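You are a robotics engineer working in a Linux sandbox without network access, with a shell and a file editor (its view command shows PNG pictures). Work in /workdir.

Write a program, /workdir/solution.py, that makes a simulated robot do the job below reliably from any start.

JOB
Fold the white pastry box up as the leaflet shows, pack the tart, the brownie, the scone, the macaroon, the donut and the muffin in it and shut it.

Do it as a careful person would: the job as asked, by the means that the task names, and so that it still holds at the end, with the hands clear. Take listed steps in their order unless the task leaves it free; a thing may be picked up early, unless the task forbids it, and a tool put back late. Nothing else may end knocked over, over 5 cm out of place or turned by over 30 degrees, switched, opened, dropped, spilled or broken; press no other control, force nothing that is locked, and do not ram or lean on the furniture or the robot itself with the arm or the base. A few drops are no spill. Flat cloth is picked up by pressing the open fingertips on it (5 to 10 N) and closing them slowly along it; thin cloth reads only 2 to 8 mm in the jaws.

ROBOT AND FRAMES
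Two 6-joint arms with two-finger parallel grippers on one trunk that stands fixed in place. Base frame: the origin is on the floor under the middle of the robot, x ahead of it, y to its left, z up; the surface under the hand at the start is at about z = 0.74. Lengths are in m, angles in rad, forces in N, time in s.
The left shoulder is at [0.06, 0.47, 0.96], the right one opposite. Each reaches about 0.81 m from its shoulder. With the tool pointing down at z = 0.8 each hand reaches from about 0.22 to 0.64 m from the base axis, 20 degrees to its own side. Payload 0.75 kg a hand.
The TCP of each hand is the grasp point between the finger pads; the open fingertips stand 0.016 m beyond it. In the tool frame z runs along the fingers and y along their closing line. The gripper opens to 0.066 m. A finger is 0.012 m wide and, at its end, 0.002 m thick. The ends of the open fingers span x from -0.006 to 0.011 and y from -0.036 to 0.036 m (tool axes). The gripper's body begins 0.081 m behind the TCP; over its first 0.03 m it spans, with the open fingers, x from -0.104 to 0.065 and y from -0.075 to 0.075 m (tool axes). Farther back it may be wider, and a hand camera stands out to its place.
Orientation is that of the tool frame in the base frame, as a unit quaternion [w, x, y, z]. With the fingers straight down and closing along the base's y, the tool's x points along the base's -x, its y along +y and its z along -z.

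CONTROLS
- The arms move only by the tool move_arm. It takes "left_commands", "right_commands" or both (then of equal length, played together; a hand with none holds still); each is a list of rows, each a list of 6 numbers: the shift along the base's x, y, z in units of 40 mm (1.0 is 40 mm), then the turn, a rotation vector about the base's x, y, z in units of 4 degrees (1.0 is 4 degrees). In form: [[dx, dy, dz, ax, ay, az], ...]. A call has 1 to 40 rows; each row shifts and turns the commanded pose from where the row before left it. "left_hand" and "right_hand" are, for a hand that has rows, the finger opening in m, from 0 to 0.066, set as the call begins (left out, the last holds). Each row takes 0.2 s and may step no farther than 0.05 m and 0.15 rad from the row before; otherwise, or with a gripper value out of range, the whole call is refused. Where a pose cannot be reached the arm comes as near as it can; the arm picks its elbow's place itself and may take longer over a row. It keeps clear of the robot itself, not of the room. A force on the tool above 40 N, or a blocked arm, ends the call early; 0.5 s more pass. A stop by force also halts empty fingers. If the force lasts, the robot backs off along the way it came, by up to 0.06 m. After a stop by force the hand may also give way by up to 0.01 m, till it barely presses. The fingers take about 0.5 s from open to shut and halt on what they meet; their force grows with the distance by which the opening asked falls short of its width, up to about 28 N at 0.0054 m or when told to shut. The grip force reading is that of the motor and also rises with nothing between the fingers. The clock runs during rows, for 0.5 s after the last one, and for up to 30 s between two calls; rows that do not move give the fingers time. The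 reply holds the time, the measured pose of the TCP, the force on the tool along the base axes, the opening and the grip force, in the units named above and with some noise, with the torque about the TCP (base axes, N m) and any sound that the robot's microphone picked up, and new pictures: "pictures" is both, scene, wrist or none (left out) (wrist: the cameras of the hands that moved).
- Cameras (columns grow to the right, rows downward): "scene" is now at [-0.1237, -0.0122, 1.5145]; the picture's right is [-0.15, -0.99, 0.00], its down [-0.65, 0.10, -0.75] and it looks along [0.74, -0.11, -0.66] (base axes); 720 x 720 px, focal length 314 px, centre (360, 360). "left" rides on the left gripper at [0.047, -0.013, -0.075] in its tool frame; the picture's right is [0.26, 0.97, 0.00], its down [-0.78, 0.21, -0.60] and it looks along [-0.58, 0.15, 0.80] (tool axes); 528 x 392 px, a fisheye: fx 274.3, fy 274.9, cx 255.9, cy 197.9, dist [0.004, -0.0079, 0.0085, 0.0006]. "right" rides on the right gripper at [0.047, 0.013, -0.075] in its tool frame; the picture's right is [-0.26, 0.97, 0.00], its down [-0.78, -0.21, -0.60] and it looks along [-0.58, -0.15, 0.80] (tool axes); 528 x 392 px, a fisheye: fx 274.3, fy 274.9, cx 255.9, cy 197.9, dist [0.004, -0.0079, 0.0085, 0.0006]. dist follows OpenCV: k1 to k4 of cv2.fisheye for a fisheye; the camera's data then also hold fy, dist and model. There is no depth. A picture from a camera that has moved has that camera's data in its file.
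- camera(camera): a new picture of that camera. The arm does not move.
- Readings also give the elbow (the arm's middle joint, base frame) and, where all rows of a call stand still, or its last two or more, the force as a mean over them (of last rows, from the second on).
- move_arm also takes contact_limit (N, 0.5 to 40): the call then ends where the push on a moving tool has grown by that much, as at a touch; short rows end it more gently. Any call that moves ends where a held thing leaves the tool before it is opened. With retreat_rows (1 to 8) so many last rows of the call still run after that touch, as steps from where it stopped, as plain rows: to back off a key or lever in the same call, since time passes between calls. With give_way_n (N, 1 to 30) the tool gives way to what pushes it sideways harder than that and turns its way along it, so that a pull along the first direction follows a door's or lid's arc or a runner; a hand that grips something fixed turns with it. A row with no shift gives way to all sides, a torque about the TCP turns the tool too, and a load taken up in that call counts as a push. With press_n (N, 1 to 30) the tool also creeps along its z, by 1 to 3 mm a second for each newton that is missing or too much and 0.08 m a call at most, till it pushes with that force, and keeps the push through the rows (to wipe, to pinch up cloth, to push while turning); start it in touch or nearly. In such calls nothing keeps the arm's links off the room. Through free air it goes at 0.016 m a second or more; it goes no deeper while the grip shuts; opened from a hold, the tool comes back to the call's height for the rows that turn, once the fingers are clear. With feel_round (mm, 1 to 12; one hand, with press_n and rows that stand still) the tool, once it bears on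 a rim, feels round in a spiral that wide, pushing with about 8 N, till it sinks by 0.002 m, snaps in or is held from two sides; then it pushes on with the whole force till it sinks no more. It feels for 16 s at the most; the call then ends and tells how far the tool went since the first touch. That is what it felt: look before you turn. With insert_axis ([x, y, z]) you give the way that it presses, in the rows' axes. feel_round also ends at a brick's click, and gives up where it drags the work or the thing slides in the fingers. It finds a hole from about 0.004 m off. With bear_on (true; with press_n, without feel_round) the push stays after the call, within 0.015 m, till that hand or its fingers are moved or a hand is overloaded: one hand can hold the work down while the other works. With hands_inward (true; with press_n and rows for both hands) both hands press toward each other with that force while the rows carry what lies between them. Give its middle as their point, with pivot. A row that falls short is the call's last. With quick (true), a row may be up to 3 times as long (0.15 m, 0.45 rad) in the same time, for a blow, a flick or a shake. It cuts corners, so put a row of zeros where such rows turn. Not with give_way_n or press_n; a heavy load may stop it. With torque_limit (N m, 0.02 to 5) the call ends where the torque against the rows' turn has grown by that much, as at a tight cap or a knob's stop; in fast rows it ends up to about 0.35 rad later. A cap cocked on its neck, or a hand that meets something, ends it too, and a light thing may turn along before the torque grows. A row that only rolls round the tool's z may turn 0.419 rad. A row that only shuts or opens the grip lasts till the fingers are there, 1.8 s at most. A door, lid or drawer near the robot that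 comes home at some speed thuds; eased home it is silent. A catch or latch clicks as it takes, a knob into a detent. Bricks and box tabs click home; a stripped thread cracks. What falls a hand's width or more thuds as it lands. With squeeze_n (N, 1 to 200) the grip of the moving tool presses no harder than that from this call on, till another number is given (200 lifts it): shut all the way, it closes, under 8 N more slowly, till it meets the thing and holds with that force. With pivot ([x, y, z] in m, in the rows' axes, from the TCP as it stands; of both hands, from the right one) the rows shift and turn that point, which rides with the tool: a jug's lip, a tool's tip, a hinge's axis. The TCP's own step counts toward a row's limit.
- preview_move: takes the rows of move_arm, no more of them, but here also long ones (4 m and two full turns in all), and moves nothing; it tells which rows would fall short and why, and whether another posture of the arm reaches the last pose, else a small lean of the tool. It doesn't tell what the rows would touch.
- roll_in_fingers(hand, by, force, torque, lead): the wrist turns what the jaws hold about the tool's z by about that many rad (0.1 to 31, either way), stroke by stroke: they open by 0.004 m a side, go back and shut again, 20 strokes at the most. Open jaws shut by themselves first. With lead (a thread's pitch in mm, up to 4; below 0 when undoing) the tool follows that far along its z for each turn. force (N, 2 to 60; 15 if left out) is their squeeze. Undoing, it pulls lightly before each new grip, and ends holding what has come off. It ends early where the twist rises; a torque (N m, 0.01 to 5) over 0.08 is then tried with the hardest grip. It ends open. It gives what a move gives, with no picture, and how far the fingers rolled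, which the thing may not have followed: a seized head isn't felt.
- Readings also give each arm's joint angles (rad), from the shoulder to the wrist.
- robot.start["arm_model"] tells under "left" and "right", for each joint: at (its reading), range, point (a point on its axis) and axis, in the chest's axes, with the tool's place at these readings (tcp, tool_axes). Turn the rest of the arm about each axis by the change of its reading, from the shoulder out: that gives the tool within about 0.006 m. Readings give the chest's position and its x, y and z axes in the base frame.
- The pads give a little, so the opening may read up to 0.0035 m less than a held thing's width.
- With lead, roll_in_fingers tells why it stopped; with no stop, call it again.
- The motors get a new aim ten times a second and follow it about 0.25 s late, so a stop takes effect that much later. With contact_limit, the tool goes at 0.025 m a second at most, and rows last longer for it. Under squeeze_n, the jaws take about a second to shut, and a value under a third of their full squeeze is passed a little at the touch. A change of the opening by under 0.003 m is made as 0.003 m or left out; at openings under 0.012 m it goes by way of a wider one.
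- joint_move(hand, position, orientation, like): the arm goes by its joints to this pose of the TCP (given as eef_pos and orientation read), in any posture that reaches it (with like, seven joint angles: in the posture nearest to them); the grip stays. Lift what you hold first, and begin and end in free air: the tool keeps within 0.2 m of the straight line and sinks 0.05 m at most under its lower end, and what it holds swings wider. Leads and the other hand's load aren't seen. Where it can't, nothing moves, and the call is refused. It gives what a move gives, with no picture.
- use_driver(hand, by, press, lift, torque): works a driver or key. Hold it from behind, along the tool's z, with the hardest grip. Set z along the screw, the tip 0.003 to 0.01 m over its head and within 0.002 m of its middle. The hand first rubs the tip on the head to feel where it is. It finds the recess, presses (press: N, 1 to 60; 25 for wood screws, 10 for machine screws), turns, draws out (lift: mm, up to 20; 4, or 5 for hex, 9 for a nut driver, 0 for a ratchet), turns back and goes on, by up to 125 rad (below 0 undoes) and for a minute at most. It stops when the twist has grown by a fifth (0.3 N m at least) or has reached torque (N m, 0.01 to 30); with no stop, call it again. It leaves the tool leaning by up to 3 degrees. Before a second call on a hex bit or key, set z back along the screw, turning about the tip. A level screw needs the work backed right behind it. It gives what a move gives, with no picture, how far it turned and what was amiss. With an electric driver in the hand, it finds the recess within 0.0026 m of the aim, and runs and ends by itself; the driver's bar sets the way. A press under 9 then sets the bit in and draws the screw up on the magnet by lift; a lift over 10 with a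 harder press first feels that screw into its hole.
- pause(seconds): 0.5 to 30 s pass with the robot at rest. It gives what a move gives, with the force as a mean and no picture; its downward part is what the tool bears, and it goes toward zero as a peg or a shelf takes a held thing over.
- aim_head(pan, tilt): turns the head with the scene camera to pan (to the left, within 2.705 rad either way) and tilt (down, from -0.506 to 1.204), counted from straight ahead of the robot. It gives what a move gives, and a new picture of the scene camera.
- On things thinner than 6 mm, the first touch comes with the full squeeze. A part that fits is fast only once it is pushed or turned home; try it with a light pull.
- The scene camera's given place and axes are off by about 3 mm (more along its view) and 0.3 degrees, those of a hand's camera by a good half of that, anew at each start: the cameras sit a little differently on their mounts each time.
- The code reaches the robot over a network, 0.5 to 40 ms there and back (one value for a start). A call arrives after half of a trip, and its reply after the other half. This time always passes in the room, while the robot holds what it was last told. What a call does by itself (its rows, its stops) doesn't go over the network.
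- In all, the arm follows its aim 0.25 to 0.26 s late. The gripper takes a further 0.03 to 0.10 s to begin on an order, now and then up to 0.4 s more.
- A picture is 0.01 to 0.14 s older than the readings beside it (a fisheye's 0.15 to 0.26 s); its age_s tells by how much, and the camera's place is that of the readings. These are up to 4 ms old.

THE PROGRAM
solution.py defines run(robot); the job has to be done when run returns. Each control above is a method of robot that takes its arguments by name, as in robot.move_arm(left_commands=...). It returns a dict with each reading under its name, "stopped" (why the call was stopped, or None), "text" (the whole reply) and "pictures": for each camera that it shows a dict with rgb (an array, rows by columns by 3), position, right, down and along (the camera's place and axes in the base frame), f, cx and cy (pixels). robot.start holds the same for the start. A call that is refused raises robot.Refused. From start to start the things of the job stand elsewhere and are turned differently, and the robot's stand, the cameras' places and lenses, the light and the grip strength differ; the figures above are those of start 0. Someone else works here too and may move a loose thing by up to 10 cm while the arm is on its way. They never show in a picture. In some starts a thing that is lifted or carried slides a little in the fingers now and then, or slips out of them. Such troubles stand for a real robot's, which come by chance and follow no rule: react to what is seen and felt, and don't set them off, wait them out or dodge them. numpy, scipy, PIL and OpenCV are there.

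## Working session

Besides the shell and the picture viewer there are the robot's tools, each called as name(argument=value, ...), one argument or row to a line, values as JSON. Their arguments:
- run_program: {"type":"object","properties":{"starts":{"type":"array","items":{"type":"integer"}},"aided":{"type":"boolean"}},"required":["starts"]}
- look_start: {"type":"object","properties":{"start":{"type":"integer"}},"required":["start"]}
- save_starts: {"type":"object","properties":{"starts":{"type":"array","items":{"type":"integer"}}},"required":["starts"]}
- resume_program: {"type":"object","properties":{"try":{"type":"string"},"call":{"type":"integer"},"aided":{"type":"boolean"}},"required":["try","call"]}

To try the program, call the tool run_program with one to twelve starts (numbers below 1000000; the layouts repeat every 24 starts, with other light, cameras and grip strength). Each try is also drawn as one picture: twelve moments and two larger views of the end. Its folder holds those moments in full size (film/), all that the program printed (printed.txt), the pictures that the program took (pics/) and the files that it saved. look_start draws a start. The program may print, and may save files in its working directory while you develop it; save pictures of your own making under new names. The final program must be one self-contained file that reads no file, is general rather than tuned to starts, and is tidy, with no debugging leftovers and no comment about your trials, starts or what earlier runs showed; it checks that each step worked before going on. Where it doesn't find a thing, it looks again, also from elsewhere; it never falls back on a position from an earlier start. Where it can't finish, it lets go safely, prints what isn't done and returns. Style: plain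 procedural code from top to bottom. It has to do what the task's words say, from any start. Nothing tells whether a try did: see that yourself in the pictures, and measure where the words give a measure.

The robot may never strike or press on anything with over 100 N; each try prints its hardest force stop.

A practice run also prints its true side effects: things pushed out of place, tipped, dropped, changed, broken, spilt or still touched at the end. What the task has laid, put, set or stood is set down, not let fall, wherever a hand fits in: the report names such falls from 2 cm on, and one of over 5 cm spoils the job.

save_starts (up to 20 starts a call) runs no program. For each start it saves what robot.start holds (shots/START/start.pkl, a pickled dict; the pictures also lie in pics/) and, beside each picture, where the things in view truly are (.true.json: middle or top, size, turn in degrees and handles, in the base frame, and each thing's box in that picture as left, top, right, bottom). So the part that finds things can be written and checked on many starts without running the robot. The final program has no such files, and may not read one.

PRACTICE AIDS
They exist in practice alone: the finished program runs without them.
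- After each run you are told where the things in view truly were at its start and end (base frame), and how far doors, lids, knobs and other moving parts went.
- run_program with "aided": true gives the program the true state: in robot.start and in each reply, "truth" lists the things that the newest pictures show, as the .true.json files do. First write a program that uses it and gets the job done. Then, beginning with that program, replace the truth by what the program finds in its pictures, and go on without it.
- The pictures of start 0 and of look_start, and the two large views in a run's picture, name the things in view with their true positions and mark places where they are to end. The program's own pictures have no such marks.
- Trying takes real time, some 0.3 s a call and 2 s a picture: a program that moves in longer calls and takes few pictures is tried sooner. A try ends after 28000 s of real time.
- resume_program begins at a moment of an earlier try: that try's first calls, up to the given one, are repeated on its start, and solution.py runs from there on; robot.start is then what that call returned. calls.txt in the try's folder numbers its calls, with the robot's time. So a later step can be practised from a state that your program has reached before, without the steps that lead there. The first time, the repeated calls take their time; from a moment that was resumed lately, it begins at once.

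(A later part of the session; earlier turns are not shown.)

```bash
cd /workdir && ls && wc -l dev/*.py && cat mk.sh mke.sh st.sh last.sh wv.sh
```

```text
an_cal.py
an_id.py
an_k.py
an_k2.py
an_k3.py
blank_mosaic.npy
cam.py
dev
fing.py
fit0.py
g1.py
last.sh
mk.sh
mke.sh
montage.py
pics
runs
shots
solution.py
st.sh
start0
t_vis.py
top.py
true_pose.pkl
truthfit.py
wv.sh
    49 dev/base.py
   126 dev/dbg.py
    15 dev/e1.py
    39 dev/e10.py
    32 dev/e11.py
    62 dev/e12.py
    35 dev/e13.py
    18 dev/e14.py
    18 dev/e15.py
    21 dev/e16.py
     8 dev/e17.py
     5 dev/e18.py
    15 dev/e19.py
    16 dev/e2.py
    29 dev/e3.py
    19 dev/e4.py
    25 dev/e5.py
    21 dev/e6.py
    39 dev/e7.py
    16 dev/e8.py
    30 dev/e9.py
    27 dev/kin.py
   186 dev/p1_core.py
   373 dev/p2_model.py
   166 dev/p3_move.py
   136 dev/p4_plan.py
   136 dev/p5_hold.py
   332 dev/p6_fold.py
     1 dev/state.py
  1995 total
#!/bin/bash
cd /workdir/dev; cat "$@" > /workdir/solution.py
#!/bin/bash
./mk.sh $(cd dev; ls p[0-9]_*.py) dbg.py state.py "$@"
#!/bin/bash
# st.sh run_dir call -> dev/state.py
python - "$1" "$2" <<'P'
import sys,base64,glob
f=glob.glob(f'/workdir/runs/{sys.argv[1]}*/state_{sys.argv[2]}.pkl')[0]
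open('/workdir/dev/state.py','w').write('BLOB=%r\n'%base64.b64encode(open(f,'rb').read()).decode())
print(f)
P
#!/bin/bash
# usage: last.sh [first line] [last line] [width]
d=$(ls -d /workdir/runs/* | tail -1); grep -v '^\.\?$' $d/printed.txt | sed -n "${1:-1},${2:-400}p" | sed "s/BOX\[/B[/; s/, 0.741\]/]/" | grep -v "^ *$" | cut -c1-${3:-170}
#!/bin/bash
# wv.sh run cols scale names...
d=$(ls -d /workdir/runs/$1* | head -1); c=$2; s=$3; shift 3
python - "$d" "$c" "$s" "$@" <<'P'
import sys,glob
sys.path.insert(0,'/workdir')
from montage import mont
d=sys.argv[1]
fs=[f for n in sys.argv[4:] for f in sorted(glob.glob(f'{d}/pics/{n}*.png'))]
mont(fs,'/workdir/pics/m.png',int(sys.argv[2]),scale=float(sys.argv[3]))
P
```

```bash
cd /workdir && cat dev/p1_core.py dev/p2_model.py
```

```text
"""Fold the white pastry box, pack the six pastries and shut the lid."""
from itertools import product

import cv2
import numpy as np
from scipy.ndimage import map_coordinates
from scipy.optimize import least_squares
from scipy.spatial.transform import Rotation

HANDS = ('left', 'right')
TABLE = 0.74
CARD = 0.0015
UP = np.array([0.0, 0.0, 1.0])

state = {}


class GiveUp(Exception):
    """A step cannot be finished; the text says which."""


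# ---------------------------------------------------------------- geometry

def turn(axis, degrees):
    axis = np.asarray(axis, float)
    return Rotation.from_rotvec(axis / np.linalg.norm(axis) * np.radians(degrees)).as_matrix()


def about_z(a):
    c, s = np.cos(a), np.sin(a)
    return np.array([[c, -s, 0.0], [s, c, 0.0], [0.0, 0.0, 1.0]])


def about_y(a):
    c, s = np.cos(a), np.sin(a)
    return np.array([[c, 0.0, s], [0.0, 1.0, 0.0], [-s, 0.0, c]])


def rotvec(matrix):
    return Rotation.from_matrix(matrix).as_rotvec()


def from_rotvec(vector):
    return Rotation.from_rotvec(vector).as_matrix()


def unit(v):
    v = np.asarray(v, float)
    return v / np.maximum(np.linalg.norm(v, axis=-1, keepdims=True), 1e-12)


def wrap(angle):
    return (angle + np.pi) % (2 * np.pi) - np.pi


# ---------------------------------------------------------------- arm kinematics

SHOULDER = {'left': np.array([0.06, 0.47, 0.96]), 'right': np.array([0.06, -0.47, 0.96])}
JOINT_SIGN = {'left': np.array([-1, 1, 1, -1, 1, -1]), 'right': np.ones(6)}
UPPER_ARM, ELBOW_BEND, FOREARM, WRIST_TO_TCP = 0.30594, 0.1974, 0.3, 0.1998
JOINT_LOW = np.array([-3.0, -1.78, 0.2, -3.0, -1.8, -3.0])
JOINT_HIGH = np.array([3.0, 1.17, 3.05, 3.0, 2.15, 3.0])


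def chain(hand, q):
    """Tool position and axes, and a point on and the direction of each joint's axis."""
    waist = about_z(q[0])
    shoulder = SHOULDER[hand]
    elbow = shoulder + UPPER_ARM * (waist @ about_y(q[1] + ELBOW_BEND))[:, 2]
    forearm = waist @ about_y(q[1] + q[2])
    wrist = elbow + FOREARM * forearm[:, 2]
    rolled = forearm @ about_z(q[3])
    tool = rolled @ about_y(q[4]) @ about_z(q[5])
    points = np.array([shoulder, shoulder, elbow, wrist, wrist, wrist])
    axes = np.array([waist[:, 2], waist[:, 1], waist[:, 1], forearm[:, 2], rolled[:, 1], tool[:, 2]])
    return wrist + WRIST_TO_TCP * tool[:, 2], tool, points, axes


def forward(hand, q):
    return chain(hand, q)[:2]


def jacobian(hand, q):
    tcp, _, points, axes = chain(hand, q)
    return np.vstack([np.cross(axes, tcp - points).T, axes.T])


def inverse(hand, tcp, tool, near=None):
    """Joint angles for a pose; the wrist is bent the way that lies nearest to `near`."""
    w = tcp - WRIST_TO_TCP * tool[:, 2] - SHOULDER[hand]
    d = min(np.linalg.norm(w), UPPER_ARM + FOREARM - 1e-5)
    lean = np.arctan2(np.hypot(w[0], w[1]), w[2])
    a = np.arccos((UPPER_ARM ** 2 + d * d - FOREARM ** 2) / (2 * UPPER_ARM * d))
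    b = np.arccos((FOREARM ** 2 + d * d - UPPER_ARM ** 2) / (2 * FOREARM * d))
    waist, shoulder = np.arctan2(w[1], w[0]), lean - a - ELBOW_BEND
    m = (about_z(waist) @ about_y(lean + b)).T @ tool
    q = np.array([waist, shoulder, lean + b - shoulder, np.arctan2(m[1, 2], m[0, 2]),
                  np.arccos(np.clip(m[2, 2], -1, 1)), np.arctan2(m[2, 1], -m[2, 0])])
    if near is None:
        return q
    options = [near + wrap(x - near) for x in (q, q + [0, 0, 0, np.pi, -2 * q[4], np.pi])]
    return min(options, key=lambda x: np.abs(x - near).sum())


def gravity_torque(hand, q):
    _, tool, points, axes = chain(hand, q)
    shoulder, elbow, wrist = points[0], points[2], points[3]
    weights = ((7.8, 0.4 * shoulder + 0.6 * elbow, 2), (2.9, 0.6 * elbow + 0.4 * wrist, 3),
               (4.9, 0.15 * elbow + 0.85 * wrist, 4), (7.8, wrist + 0.1 * tool[:, 2], 6))
    torque = np.zeros(6)
    for weight, centre, joints in weights:
        arm = centre - points[:joints]
        torque[:joints] += weight * (arm[:, 0] * axes[:joints, 1] - arm[:, 1] * axes[:joints, 0])
    return torque


def read_joints(reply, hand):
    w, x, y, z = reply[hand + '_orientation']
    near = np.array(reply[hand + '_joint angles'])[[0, 1, 3, 4, 5, 6]] * JOINT_SIGN[hand]
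    return inverse(hand, np.array(reply[hand + '_eef_pos']), Rotation.from_quat([x, y, z, w]).as_matrix(), near)


# ---------------------------------------------------------------- cameras

def make_view(reply, camera):
    picture = reply['pictures'][camera]
    view = {'camera': camera, 'rgb': picture['rgb'].astype(np.float32),
            'focal': np.array([picture['f'], picture.get('fy', picture['f'])]),
            'centre': np.array([picture['cx'], picture['cy']]),
            'dist': picture.get('dist'),
            'pos': np.array(picture['position']),
            'axes': np.array([picture['right'], picture['down'], picture['along']]),
            'joints': {hand: read_joints(reply, hand) for hand in HANDS},
            'opening': {hand: reply[hand + '_grip_width'] for hand in HANDS}}
    view['given'] = (view['pos'], view['axes'])
    return view


def to_pixels(view, points):
    c = (np.asarray(points) - view['pos']) @ view['axes'].T
    if view['dist'] is None:
        return view['centre'] + view['focal'] * c[..., :2] / np.maximum(c[..., 2:], 1e-3)
    r = np.maximum(np.hypot(c[..., 0], c[..., 1]), 1e-9)
    t = np.minimum(np.arctan2(r, c[..., 2]), 1.6)
    k = view['dist']
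    bent = t * (1 + t ** 2 * (k[0] + t ** 2 * (k[1] + t ** 2 * (k[2] + t ** 2 * k[3]))))
    return view['centre'] + view['focal'] * c[..., :2] * (bent / r)[..., None]


def to_rays(view, pixels):
    n = (np.asarray(pixels, float) - view['centre']) / view['focal']
    if view['dist'] is None:
        return unit(np.concatenate([n, np.ones_like(n[..., :1])], -1)) @ view['axes']
    bent = np.maximum(np.linalg.norm(n, axis=-1, keepdims=True), 1e-9)
    k, t = view['dist'], bent
    for _ in range(6):
        t = bent / (1 + t ** 2 * (k[0] + t ** 2 * (k[1] + t ** 2 * (k[2] + t ** 2 * k[3]))))
    return np.concatenate([n / bent * np.sin(t), np.cos(t)], -1) @ view['axes']


def on_level(view, pixels, z):
    rays = to_rays(view, pixels)
    return view['pos'] + rays * (z - view['pos'][2]) / np.minimum(rays[..., 2:], -1e-3)


def sample(image, pixels, order=1):
    return map_coordinates(image, [pixels[..., 1], pixels[..., 0]], order=order)


def picture_normals(view, points, along, outward):
    """Pixels of edge points, and unit normals of the edges in the picture that point outward."""
    pixels = to_pixels(view, points)
    normals = unit(to_pixels(view, points + 0.0005 * along) - pixels)[:, ::-1] * [1, -1]
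    side = ((to_pixels(view, points + 0.0005 * outward) - pixels) * normals).sum(1)
    return pixels, normals * np.where(side < 0, -1, 1)[:, None]


def peak(scores, offsets):
    """Place and height of the highest score of each row, and whether it lies inside the row."""
    best = scores.argmax(1)
    k = np.clip(best, 1, scores.shape[1] - 2)
    rows = np.arange(len(k))
    before, here, after = scores[rows, k - 1], scores[rows, k], scores[rows, k + 1]
    bend = np.minimum(before - 2 * here + after, -1e-6)
    return offsets[k] + np.clip(0.5 * (before - after) / bend, -1, 1) * (offsets[1] - offsets[0]), here, best == k

# ---------------------------------------------------------------- the box
# Box frame: origin in the middle of the floor, +y toward the lid, z up from the table.
# A panel: parent, a point on its crease, the way it reaches from there, its outline when flat.

SIDE_X, EAR_Y, END_Y, WALL = 0.101, 0.102, 0.1045, 0.052
LID_X, LID_START, LID_END = 0.0975, 0.1565, 0.3585


def rectangle(half_width, y0, y1):
    return [(-half_width, y0), (half_width, y0), (half_width, y1), (-half_width, y1)]


def build_panels():
    panels = {
        'floor': (None, (0, 0), (0, 1), rectangle(SIDE_X, -END_Y, END_Y)),
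        'front': ('floor', (0, -END_Y), (0, -1), rectangle(0.1015, -END_Y, -0.1565)),
        'top': ('front', (0, -0.1565), (0, -1), rectangle(0.0995, -0.1565, -0.1612)),
        'inner': ('top', (0, -0.1612), (0, -1), rectangle(0.099, -0.1612, -0.2105)),
        'back': ('floor', (0, END_Y), (0, 1), rectangle(0.1015, END_Y, LID_START)),
        'lid': ('back', (0, LID_START), (0, 1), rectangle(LID_X, LID_START, LID_END)),
        'flap': ('lid', (0, LID_END), (0, 1), [(-0.095, LID_END), (0.095, LID_END), (0.081, 0.4025), (-0.081, 0.4025)]),
    }
    for s, tag in ((-1, '-'), (1, '+')):
        shapes = {
            'side': ('floor', (SIDE_X, 0), (1, 0), [(SIDE_X, -EAR_Y), (0.153, -EAR_Y), (0.153, EAR_Y), (SIDE_X, EAR_Y)]),
            'front ear': ('side' + tag, (0.127, -EAR_Y), (0, -1),
                          [(0.103, -EAR_Y), (0.153, -EAR_Y), (0.153, -0.14), (0.142, -0.16), (0.103, -0.16)]),
            'back ear': ('side' + tag, (0.127, EAR_Y), (0, 1),
                         [(0.103, EAR_Y), (0.153, EAR_Y), (0.153, 0.138), (0.142, 0.1585), (0.103, 0.1585)]),
            'wing': ('lid', (LID_X, 0.258), (1, 0),
                     [(LID_X, 0.162), (LID_X, 0.353), (0.1405, 0.337), (0.1405, 0.21), (0.125, 0.182), (0.11, 0.167)]),
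        }
        for name, (parent, crease, reach, outline) in shapes.items():
            panels[name + tag] = (parent, (s * crease[0], crease[1]), (s * reach[0], reach[1]),
                                  [(s * x, y) for x, y in outline])
    return panels


PANELS = build_panels()
HINGES = [name for name in PANELS if name != 'floor']


def inside_outline(outline, points):
    """Whether flat points lie in a convex outline."""
    a = np.array(outline)
    edge = np.roll(a, -1, 0) - a
    rel = points[..., None, :] - a
    cross = edge[:, 0] * rel[..., 1] - edge[:, 1] * rel[..., 0]
    return (cross >= 0).all(-1) | (cross <= 0).all(-1)


def build_marks(spacing=0.006):
    """Points along the panels' outlines: panel, place, direction, outward normal, and the panel
    that lies beyond the point on the flat blank, if there is one."""
    marks = []
    for name, (parent, crease, reach, outline) in PANELS.items():
        corners = np.array(outline)
        for a, b in zip(corners, np.roll(corners, -1, 0)):
            length = np.linalg.norm(b - a)
            along = (b - a) / length
            normal = np.array([along[1], -along[0]])
            normal *= np.sign(normal @ (a - corners.mean(0)))
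            for d in np.arange(0.004, length - 0.003, spacing):
                p = a + along * d
                beyond = [n for n in PANELS if n != name and inside_outline(PANELS[n][3], p + normal * 0.004)]
                marks.append((name, p, along, normal, beyond[0] if beyond else ''))
    return {key: np.array([m[i] for m in marks]) for i, key in enumerate(('panel', 'at', 'along', 'out', 'beyond'))}


MARKS = build_marks()


def panel_frames(box, angles):
    """Rotation and shift of each panel, from the flat blank to the base frame."""
    frames = {'floor': (about_z(box[2]), np.array([box[0], box[1], TABLE + CARD / 2]))}
    for name, angle in zip(HINGES, angles):
        parent, crease, reach, _ = PANELS[name]
        axis, pivot = np.array([reach[1], -reach[0], 0.0]), np.array([crease[0], crease[1], 0.0])
        k = np.array([[0, 0, axis[1]], [0, 0, -axis[0]], [-axis[1], axis[0], 0.0]])
        fold = np.eye(3) + np.sin(angle) * k + (1 - np.cos(angle)) * k @ k
        rotation, shift = frames[parent]
        frames[name] = (rotation @ fold, shift + rotation @ (pivot - fold @ pivot))
    return frames


def place_marks(frames, chosen, key='at'):
    placed = np.zeros((len(chosen), 3))
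    names = MARKS['panel'][chosen]
    for name in set(names):
        rotation, shift = frames[name]
        mine = names == name
        placed[mine] = MARKS[key][chosen[mine]] @ rotation[:, :2].T + (shift if key == 'at' else 0)
    return placed


# ---------------------------------------------------------------- what is known, and how well
# One vector holds the arms' joint offsets and camera tilts, the scene camera's error,
# the box's pose, its crease angles, and the chance error of the picture at hand.

ARM = {'left': np.arange(0, 14), 'right': np.arange(14, 28)}
SCENE, BOX, CHANCE = np.arange(28, 34), np.arange(34, 37), np.arange(37, 43)
CREASE = {name: 43 + i for i, name in enumerate(HINGES)}
CREASES = np.array(list(CREASE.values()))


def start_estimate():
    spread = np.full(43 + len(HINGES), 0.002)
    for hand in HANDS:
        spread[ARM[hand]] = [0.02, 0.015, 0.015, 0.05, 0.05, 0.05] + [0.004] * 3 + [0.0015] * 3 + [0.001, 0.002]
    spread[SCENE] = [0.004] * 3 + [0.006] * 3
    state['x'], state['cov'] = np.zeros(len(spread)), np.diag(spread ** 2)


def loosen(indices, spread):
    state['cov'][indices, indices] += np.square(spread)


def reset(indices, value, spread):
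    state['x'][indices] = value
    state['cov'][indices, :] = 0
    state['cov'][:, indices] = 0
    state['cov'][indices, indices] = np.square(spread)


def joint_error(hand, q, x):
    error = x[ARM[hand]][:6].copy()
    error[1:3] += x[ARM[hand]][12:14] * (gravity_torque(hand, q)[1:3] - [6.0, 3.5])
    return error


def true_pose(hand, q, x=None):
    x = state['x'] if x is None else x
    tcp, tool = forward(hand, q + joint_error(hand, q, x))
    return tcp + x[ARM[hand]][9:12], tool


def joints_for(hand, tcp, tool, near):
    x = state['x']
    q = inverse(hand, tcp - x[ARM[hand]][9:12], tool, near)
    return q - joint_error(hand, q, x)


def place_camera(view, x):
    """Put the view's camera where the estimate x has it."""
    camera = view['camera']
    if camera == 'scene':
        pos, axes = view['given'][0] + x[SCENE[:3]], view['given'][1] @ from_rotvec(x[SCENE[3:]]).T
    else:
        tcp, tool = true_pose(camera, view['joints'][camera], x)
        mount_pos, mount_axes = state['mount'][camera]
        pos, axes = tcp + tool @ mount_pos, mount_axes @ from_rotvec(x[ARM[camera]][6:9]).T @ tool.T
    view['pos'], view['axes'] = pos + x[CHANCE[:3]], axes @ from_rotvec(x[CHANCE[3:]]).T


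def finger_edges(opening):
    """Points on the outline of the two fingertips in the tool frame, with direction and outward side."""
    points, along, outward = [], [], []
    for s in (1, -1):
        near, far = np.array([0.0093, s * (opening / 2 - 0.0002), 0.016]), np.array([-0.0009, s * (opening / 2 - 0.0002), 0.016])
        edges = ((near, far, (0, 0, 1), 0.25, 0.75), (near, near + [0.0046, s * 0.0181, -0.03], (1, s, 0), 0.1, 0.7),
                 (far, far + [-0.0106, s * 0.0028, -0.03], (-1, -s, 0), 0.1, 0.7))
        for a, b, side, first, last in edges:
            for t in np.linspace(first, last, 9):
                points.append(a + t * (b - a))
                along.append(unit(b - a))
                outward.append(side)
    return np.array(points), np.array(along), np.array(outward, float)


def find_mount(view):
    """The hand camera's pose in the tool frame, from where it sees its own open fingertips."""
    hand = view['camera']
    tcp, tool = forward(hand, view['joints'][hand])
    nominal = tool.T @ (view['given'][0] - tcp)
    local = dict(view, pos=nominal, axes=view['given'][1] @ tool)
    grey = cv2.GaussianBlur(np.sqrt(view['rgb'].mean(2)), (0, 0), 0.7)
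    points, along, outward = finger_edges(view['opening'][hand])
    shift = np.zeros(3)
    for reach in (14, 9, 5, 3, 2):
        local['pos'] = nominal + shift
        pixels, normals = picture_normals(local, points, along, outward)
        offsets = np.arange(-reach, reach + 0.1, 0.5)
        line = pixels[:, None] + offsets[:, None] * normals[:, None]
        offset, height, good = peak(sample(grey, line + normals[:, None]) - sample(grey, line - normals[:, None]), offsets)
        good &= height > 1
        seen = pixels + offset[:, None] * normals

        def misfit(s):
            local['pos'] = nominal + s
            return np.r_[((to_pixels(local, points) - seen) * normals).sum(1)[good], s / 0.004]

        shift = least_squares(misfit, shift, loss='cauchy', f_scale=max(0.5, reach / 5), x_scale=0.001).x
    return nominal + shift, local['axes']


def prepare(view):
    """Filtered pictures: card against wood, plain brightness, and where no dark thing is near."""
    if 'card' not in view:
        logs = np.log(view['rgb'] + 8)
        blur = 0.6 if view['camera'] == 'scene' else 0.9
        grey = view['rgb'].mean(2)
        view['card'] = cv2.GaussianBlur(view['rgb'][..., 2] - 0.6 * view['rgb'][..., 0], (0, 0), blur)
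        view['grey'] = cv2.GaussianBlur(logs.mean(2), (0, 0), blur)
        view['level'] = np.percentile(grey, 90)
        view['card'] *= 200 / view['level']
        light = (cv2.GaussianBlur(grey, (0, 0), 1) > 0.4 * view['level']).astype(np.uint8)
        view['clear'] = cv2.erode(light, np.ones((3, 3) if view['camera'] == 'scene' else (7, 7)),
                                  borderType=cv2.BORDER_CONSTANT, borderValue=0)
    return view


def hidden_by_box(view, frames, points, margin=0.004):
    """Whether a panel lies between the camera and each point."""
    hidden = np.zeros(len(points), bool)
    back = view['pos'] - points
    length = np.linalg.norm(back, axis=1)
    for name, (rotation, shift) in frames.items():
        start, way = (points - shift) @ rotation, back @ rotation
        t = -start[:, 2] / np.where(np.abs(way[:, 2]) < 1e-9, 1e-9, way[:, 2])
        hidden |= (t * length > margin) & (t < 1) & inside_outline(PANELS[name][3], start[:, :2] + t[:, None] * way[:, :2])
    return hidden


def backed_by_box(view, frames, points, out):
    """Whether the camera sees more card just outside each edge point."""
    rays = unit(points - view['pos'])
    return hidden_by_box(view, frames, points + 0.4 * rays + 0.008 * (out - rays * (out * rays).sum(1, keepdims=True)), 0.0)


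def measure_marks(view, x, reach):
    """Look for the box's edges and creases within `reach` pixels of where x puts them."""
    place_camera(view, x)
    frames = panel_frames(x[BOX], x[CREASES])
    everything = np.arange(len(MARKS['panel']))
    points = place_marks(frames, everything)
    along, out = place_marks(frames, everything, 'along'), place_marks(frames, everything, 'out')
    pixels, normals = picture_normals(view, points, along, out)
    rays = unit(points - view['pos'])
    usable = (rays @ view['axes'][2] > 0.3) & ~hidden_by_box(view, frames, points)
    child = np.array([n != '' and PANELS[n][0] == p for p, n in zip(MARKS['panel'], MARKS['beyond'])])
    bend = np.array([abs(x[CREASE[n]]) if c else 9.0 for c, n in zip(child, MARKS['beyond'])])
    valley = child & (bend < 0.1) & ~np.isin(MARKS['beyond'], ('top', 'inner', 'front'))
    outline = ~backed_by_box(view, frames, points, out)
    offsets = np.arange(-reach, reach + 0.1, 0.5)
    line = pixels[:, None] + offsets[:, None] * normals[:, None]
    n = normals[:, None]
    step = sample(view['card'], line - n) - sample(view['card'], line + n)
    width = np.clip(0.005 * view['focal'][0] / np.linalg.norm(points - view['pos'], axis=1), 2, 8)[:, None, None]
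    dip = np.minimum(sample(view['grey'], line - width * n), sample(view['grey'], line + width * n)) - sample(view['grey'], line)
    scores = np.where(outline[:, None], step / 8, dip / 0.012) * sample(view['clear'], line, 0)
    offset, height, good = peak(scores, offsets)
    wanted = usable & (sample(view['clear'], pixels, 0) > 0) & (outline | (valley & (reach <= 5)))
    chosen = np.flatnonzero(wanted & good & (height > 1))
    seen = (pixels + offset[:, None] * normals)[chosen]
    return chosen, seen, normals[chosen], np.where(outline, 1.0, 2.0)[chosen], wanted


def fit_view(view, reaches=(8, 5, 3, 2), first=None):
    """Refine the estimate with one picture. Returns which marks were wanted and which were met."""
    prepare(view)
    scene = view['camera'] == 'scene'
    reset(CHANCE, 0, [0.0005] * 3 + [0.001] * 3 if scene else [0.0006] * 3 + [0.002] * 3)
    prior, information = state['x'].copy(), np.linalg.inv(state['cov'])
    x = prior.copy() if first is None else first.copy()
    free = [i for i in CREASES if state['cov'][i, i] > 0.01 ** 2]
    active = np.r_[SCENE if scene else ARM[view['camera']], BOX, CHANCE, free].astype(int)
    for reach in reaches:
        chosen, seen, normals, noise, wanted = measure_marks(view, x, reach)

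        def misfit(y):
            place_camera(view, y)
            pixels = to_pixels(view, place_marks(panel_frames(y[BOX], y[CREASES]), chosen))
            return ((pixels - seen) * normals).sum(1) / noise

        residual = misfit(x)
        slope = np.zeros((len(chosen), len(x)))
        for i in active:
            y = x.copy()
            y[i] += 1e-5
            slope[:, i] = (misfit(y) - residual) / 1e-5
        change = np.zeros(len(x))
        for scale in (max(0.7, reach / 2), max(0.7, reach / 3), max(0.6, reach / 5), max(0.5, reach / 6)):
            weight = 1 / (1 + ((residual + slope @ change) / scale) ** 2) / 2.0 ** 2
            total = information + slope.T @ (slope * weight[:, None])
            change = np.linalg.solve(total, information @ (prior - x) - slope.T @ (weight * residual))
        x = x + change
    met = np.zeros(len(wanted), bool)
    met[chosen[np.abs(misfit(x)) < 1.2]] = True
    place_camera(view, x)
    view['fit'] = (x, np.linalg.inv(total))
    view['wanted'], view['met'] = wanted, met
    return met.sum(), met.sum() / max(wanted.sum(), 1)


def accept(view):
    state['x'], state['cov'] = view['fit'][0].copy(), view['fit'][1].copy()
    state['x'][CHANCE] = 0


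def edge_field(view, blur):
    """Gradient of the card picture, blurred, with strong edges capped and dark things left out."""
    card = prepare(view)['card']
    gradient = np.stack([cv2.Sobel(card, cv2.CV_32F, 1, 0), cv2.Sobel(card, cv2.CV_32F, 0, 1)], -1) / 8
    size = np.linalg.norm(gradient, axis=-1, keepdims=True)
    gradient *= view['clear'][..., None] * np.clip(size - 2, 0, 6) / np.maximum(size, 1e-6) / 6
    return cv2.GaussianBlur(gradient, (0, 0), blur)


def rough_aim(view):
    """Turn a hand camera's view until the blank's outline meets the picture's edges."""
    x = state['x'].copy()
    x[CHANCE] = 0
    place_camera(view, x)
    frames = panel_frames(x[BOX], x[CREASES])
    rim = np.flatnonzero(MARKS['beyond'] == '')
    points = place_marks(frames, rim)
    _, normals = picture_normals(view, points, place_marks(frames, rim, 'along'), place_marks(frames, rim, 'out'))
    field = edge_field(view, 3.5)
    steps = np.radians(np.arange(-9, 9.1, 1.2))
    turns = np.stack(np.meshgrid(steps, steps, steps[1::2]), -1).reshape(-1, 3) @ view['axes']
    pixels = to_pixels(view, view['pos'] + np.einsum('kji,nj->kni', from_rotvec(turns), points - view['pos']))
    score = -(sample(field[..., 0], pixels, 0) * normals[:, 0] + sample(field[..., 1], pixels, 0) * normals[:, 1]).sum(1)
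    x[CHANCE[3:]] = turns[score.argmax()]
    return x


def search_box(view, span=0.12, swing=30):
    """The estimate with the box moved to where its outline, as it is folded now, meets the picture best."""
    x = state['x'].copy()
    x[CHANCE] = 0
    place_camera(view, x)
    frames, everything = panel_frames(x[BOX], x[CREASES]), np.arange(len(MARKS['panel']))
    points, along, out = (place_marks(frames, everything, key) for key in ('at', 'along', 'out'))
    rim = np.flatnonzero(~hidden_by_box(view, frames, points) & ~backed_by_box(view, frames, points, out))[::2]
    field, middle = edge_field(view, 1.6), np.r_[x[BOX[:2]], 0]
    steps = np.arange(-span, span + 0.001, 0.006)
    shifts = np.stack(np.meshgrid(steps, steps, [0.0]), -1).reshape(-1, 3)
    best = (-np.inf, None)
    for yaw in np.radians(np.arange(-swing, swing + 0.1, 2.0)):
        spin = about_z(yaw).T
        turned = middle + (points[rim] - middle) @ spin
        normals = picture_normals(view, turned, along[rim] @ spin, out[rim] @ spin)[1]
        pixels = to_pixels(view, turned + shifts[:, None])
        score = -(sample(field[..., 0], pixels, 0) * normals[:, 0] + sample(field[..., 1], pixels, 0) * normals[:, 1]).sum(1)
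        best = max(best, (score.max(), np.r_[shifts[score.argmax(), :2], yaw]), key=lambda b: b[0])
    x[BOX] += best[1]
    return x


def find_blank(view):
    """Search the whole table for the flat blank's outline; returns its pose and the match's score."""
    cell, low = 0.005, np.array([-0.35, -0.9])
    grid = np.stack(np.meshgrid(np.arange(300), np.arange(400), indexing='ij'), -1) * cell + low
    points = np.dstack([grid, np.full(grid.shape[:2], TABLE)])
    pixels = to_pixels(view, points)
    ahead = (points - view['pos']) @ view['axes'][2] > 0.05
    prepare(view)
    field = edge_field({'card': sample(view['card'], pixels), 'clear': sample(view['clear'], pixels, 0) * ahead}, 1.0)
    rim = MARKS['beyond'] == ''
    best = (-np.inf, None)
    for yaw in np.radians(np.arange(-180, 180, 2.0)):
        rotation = about_z(yaw)[:2, :2]
        cells, normals = np.round(MARKS['at'][rim] @ rotation.T / cell).astype(int), MARKS['out'][rim] @ rotation.T
        score = np.zeros((120, 220), np.float32)
        for (i, j), (nx, ny) in zip(cells[::2] + 90, normals[::2].astype(np.float32)):
            window = field[i:i + 120, j:j + 220]
            score -= window[..., 1] * nx + window[..., 0] * ny
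        i, j = np.unravel_index(score.argmax(), score.shape)
        if score[i, j] > best[0]:
            best = (score[i, j], np.r_[grid[i + 90, j + 90], yaw])
    return best[1], best[0]
```

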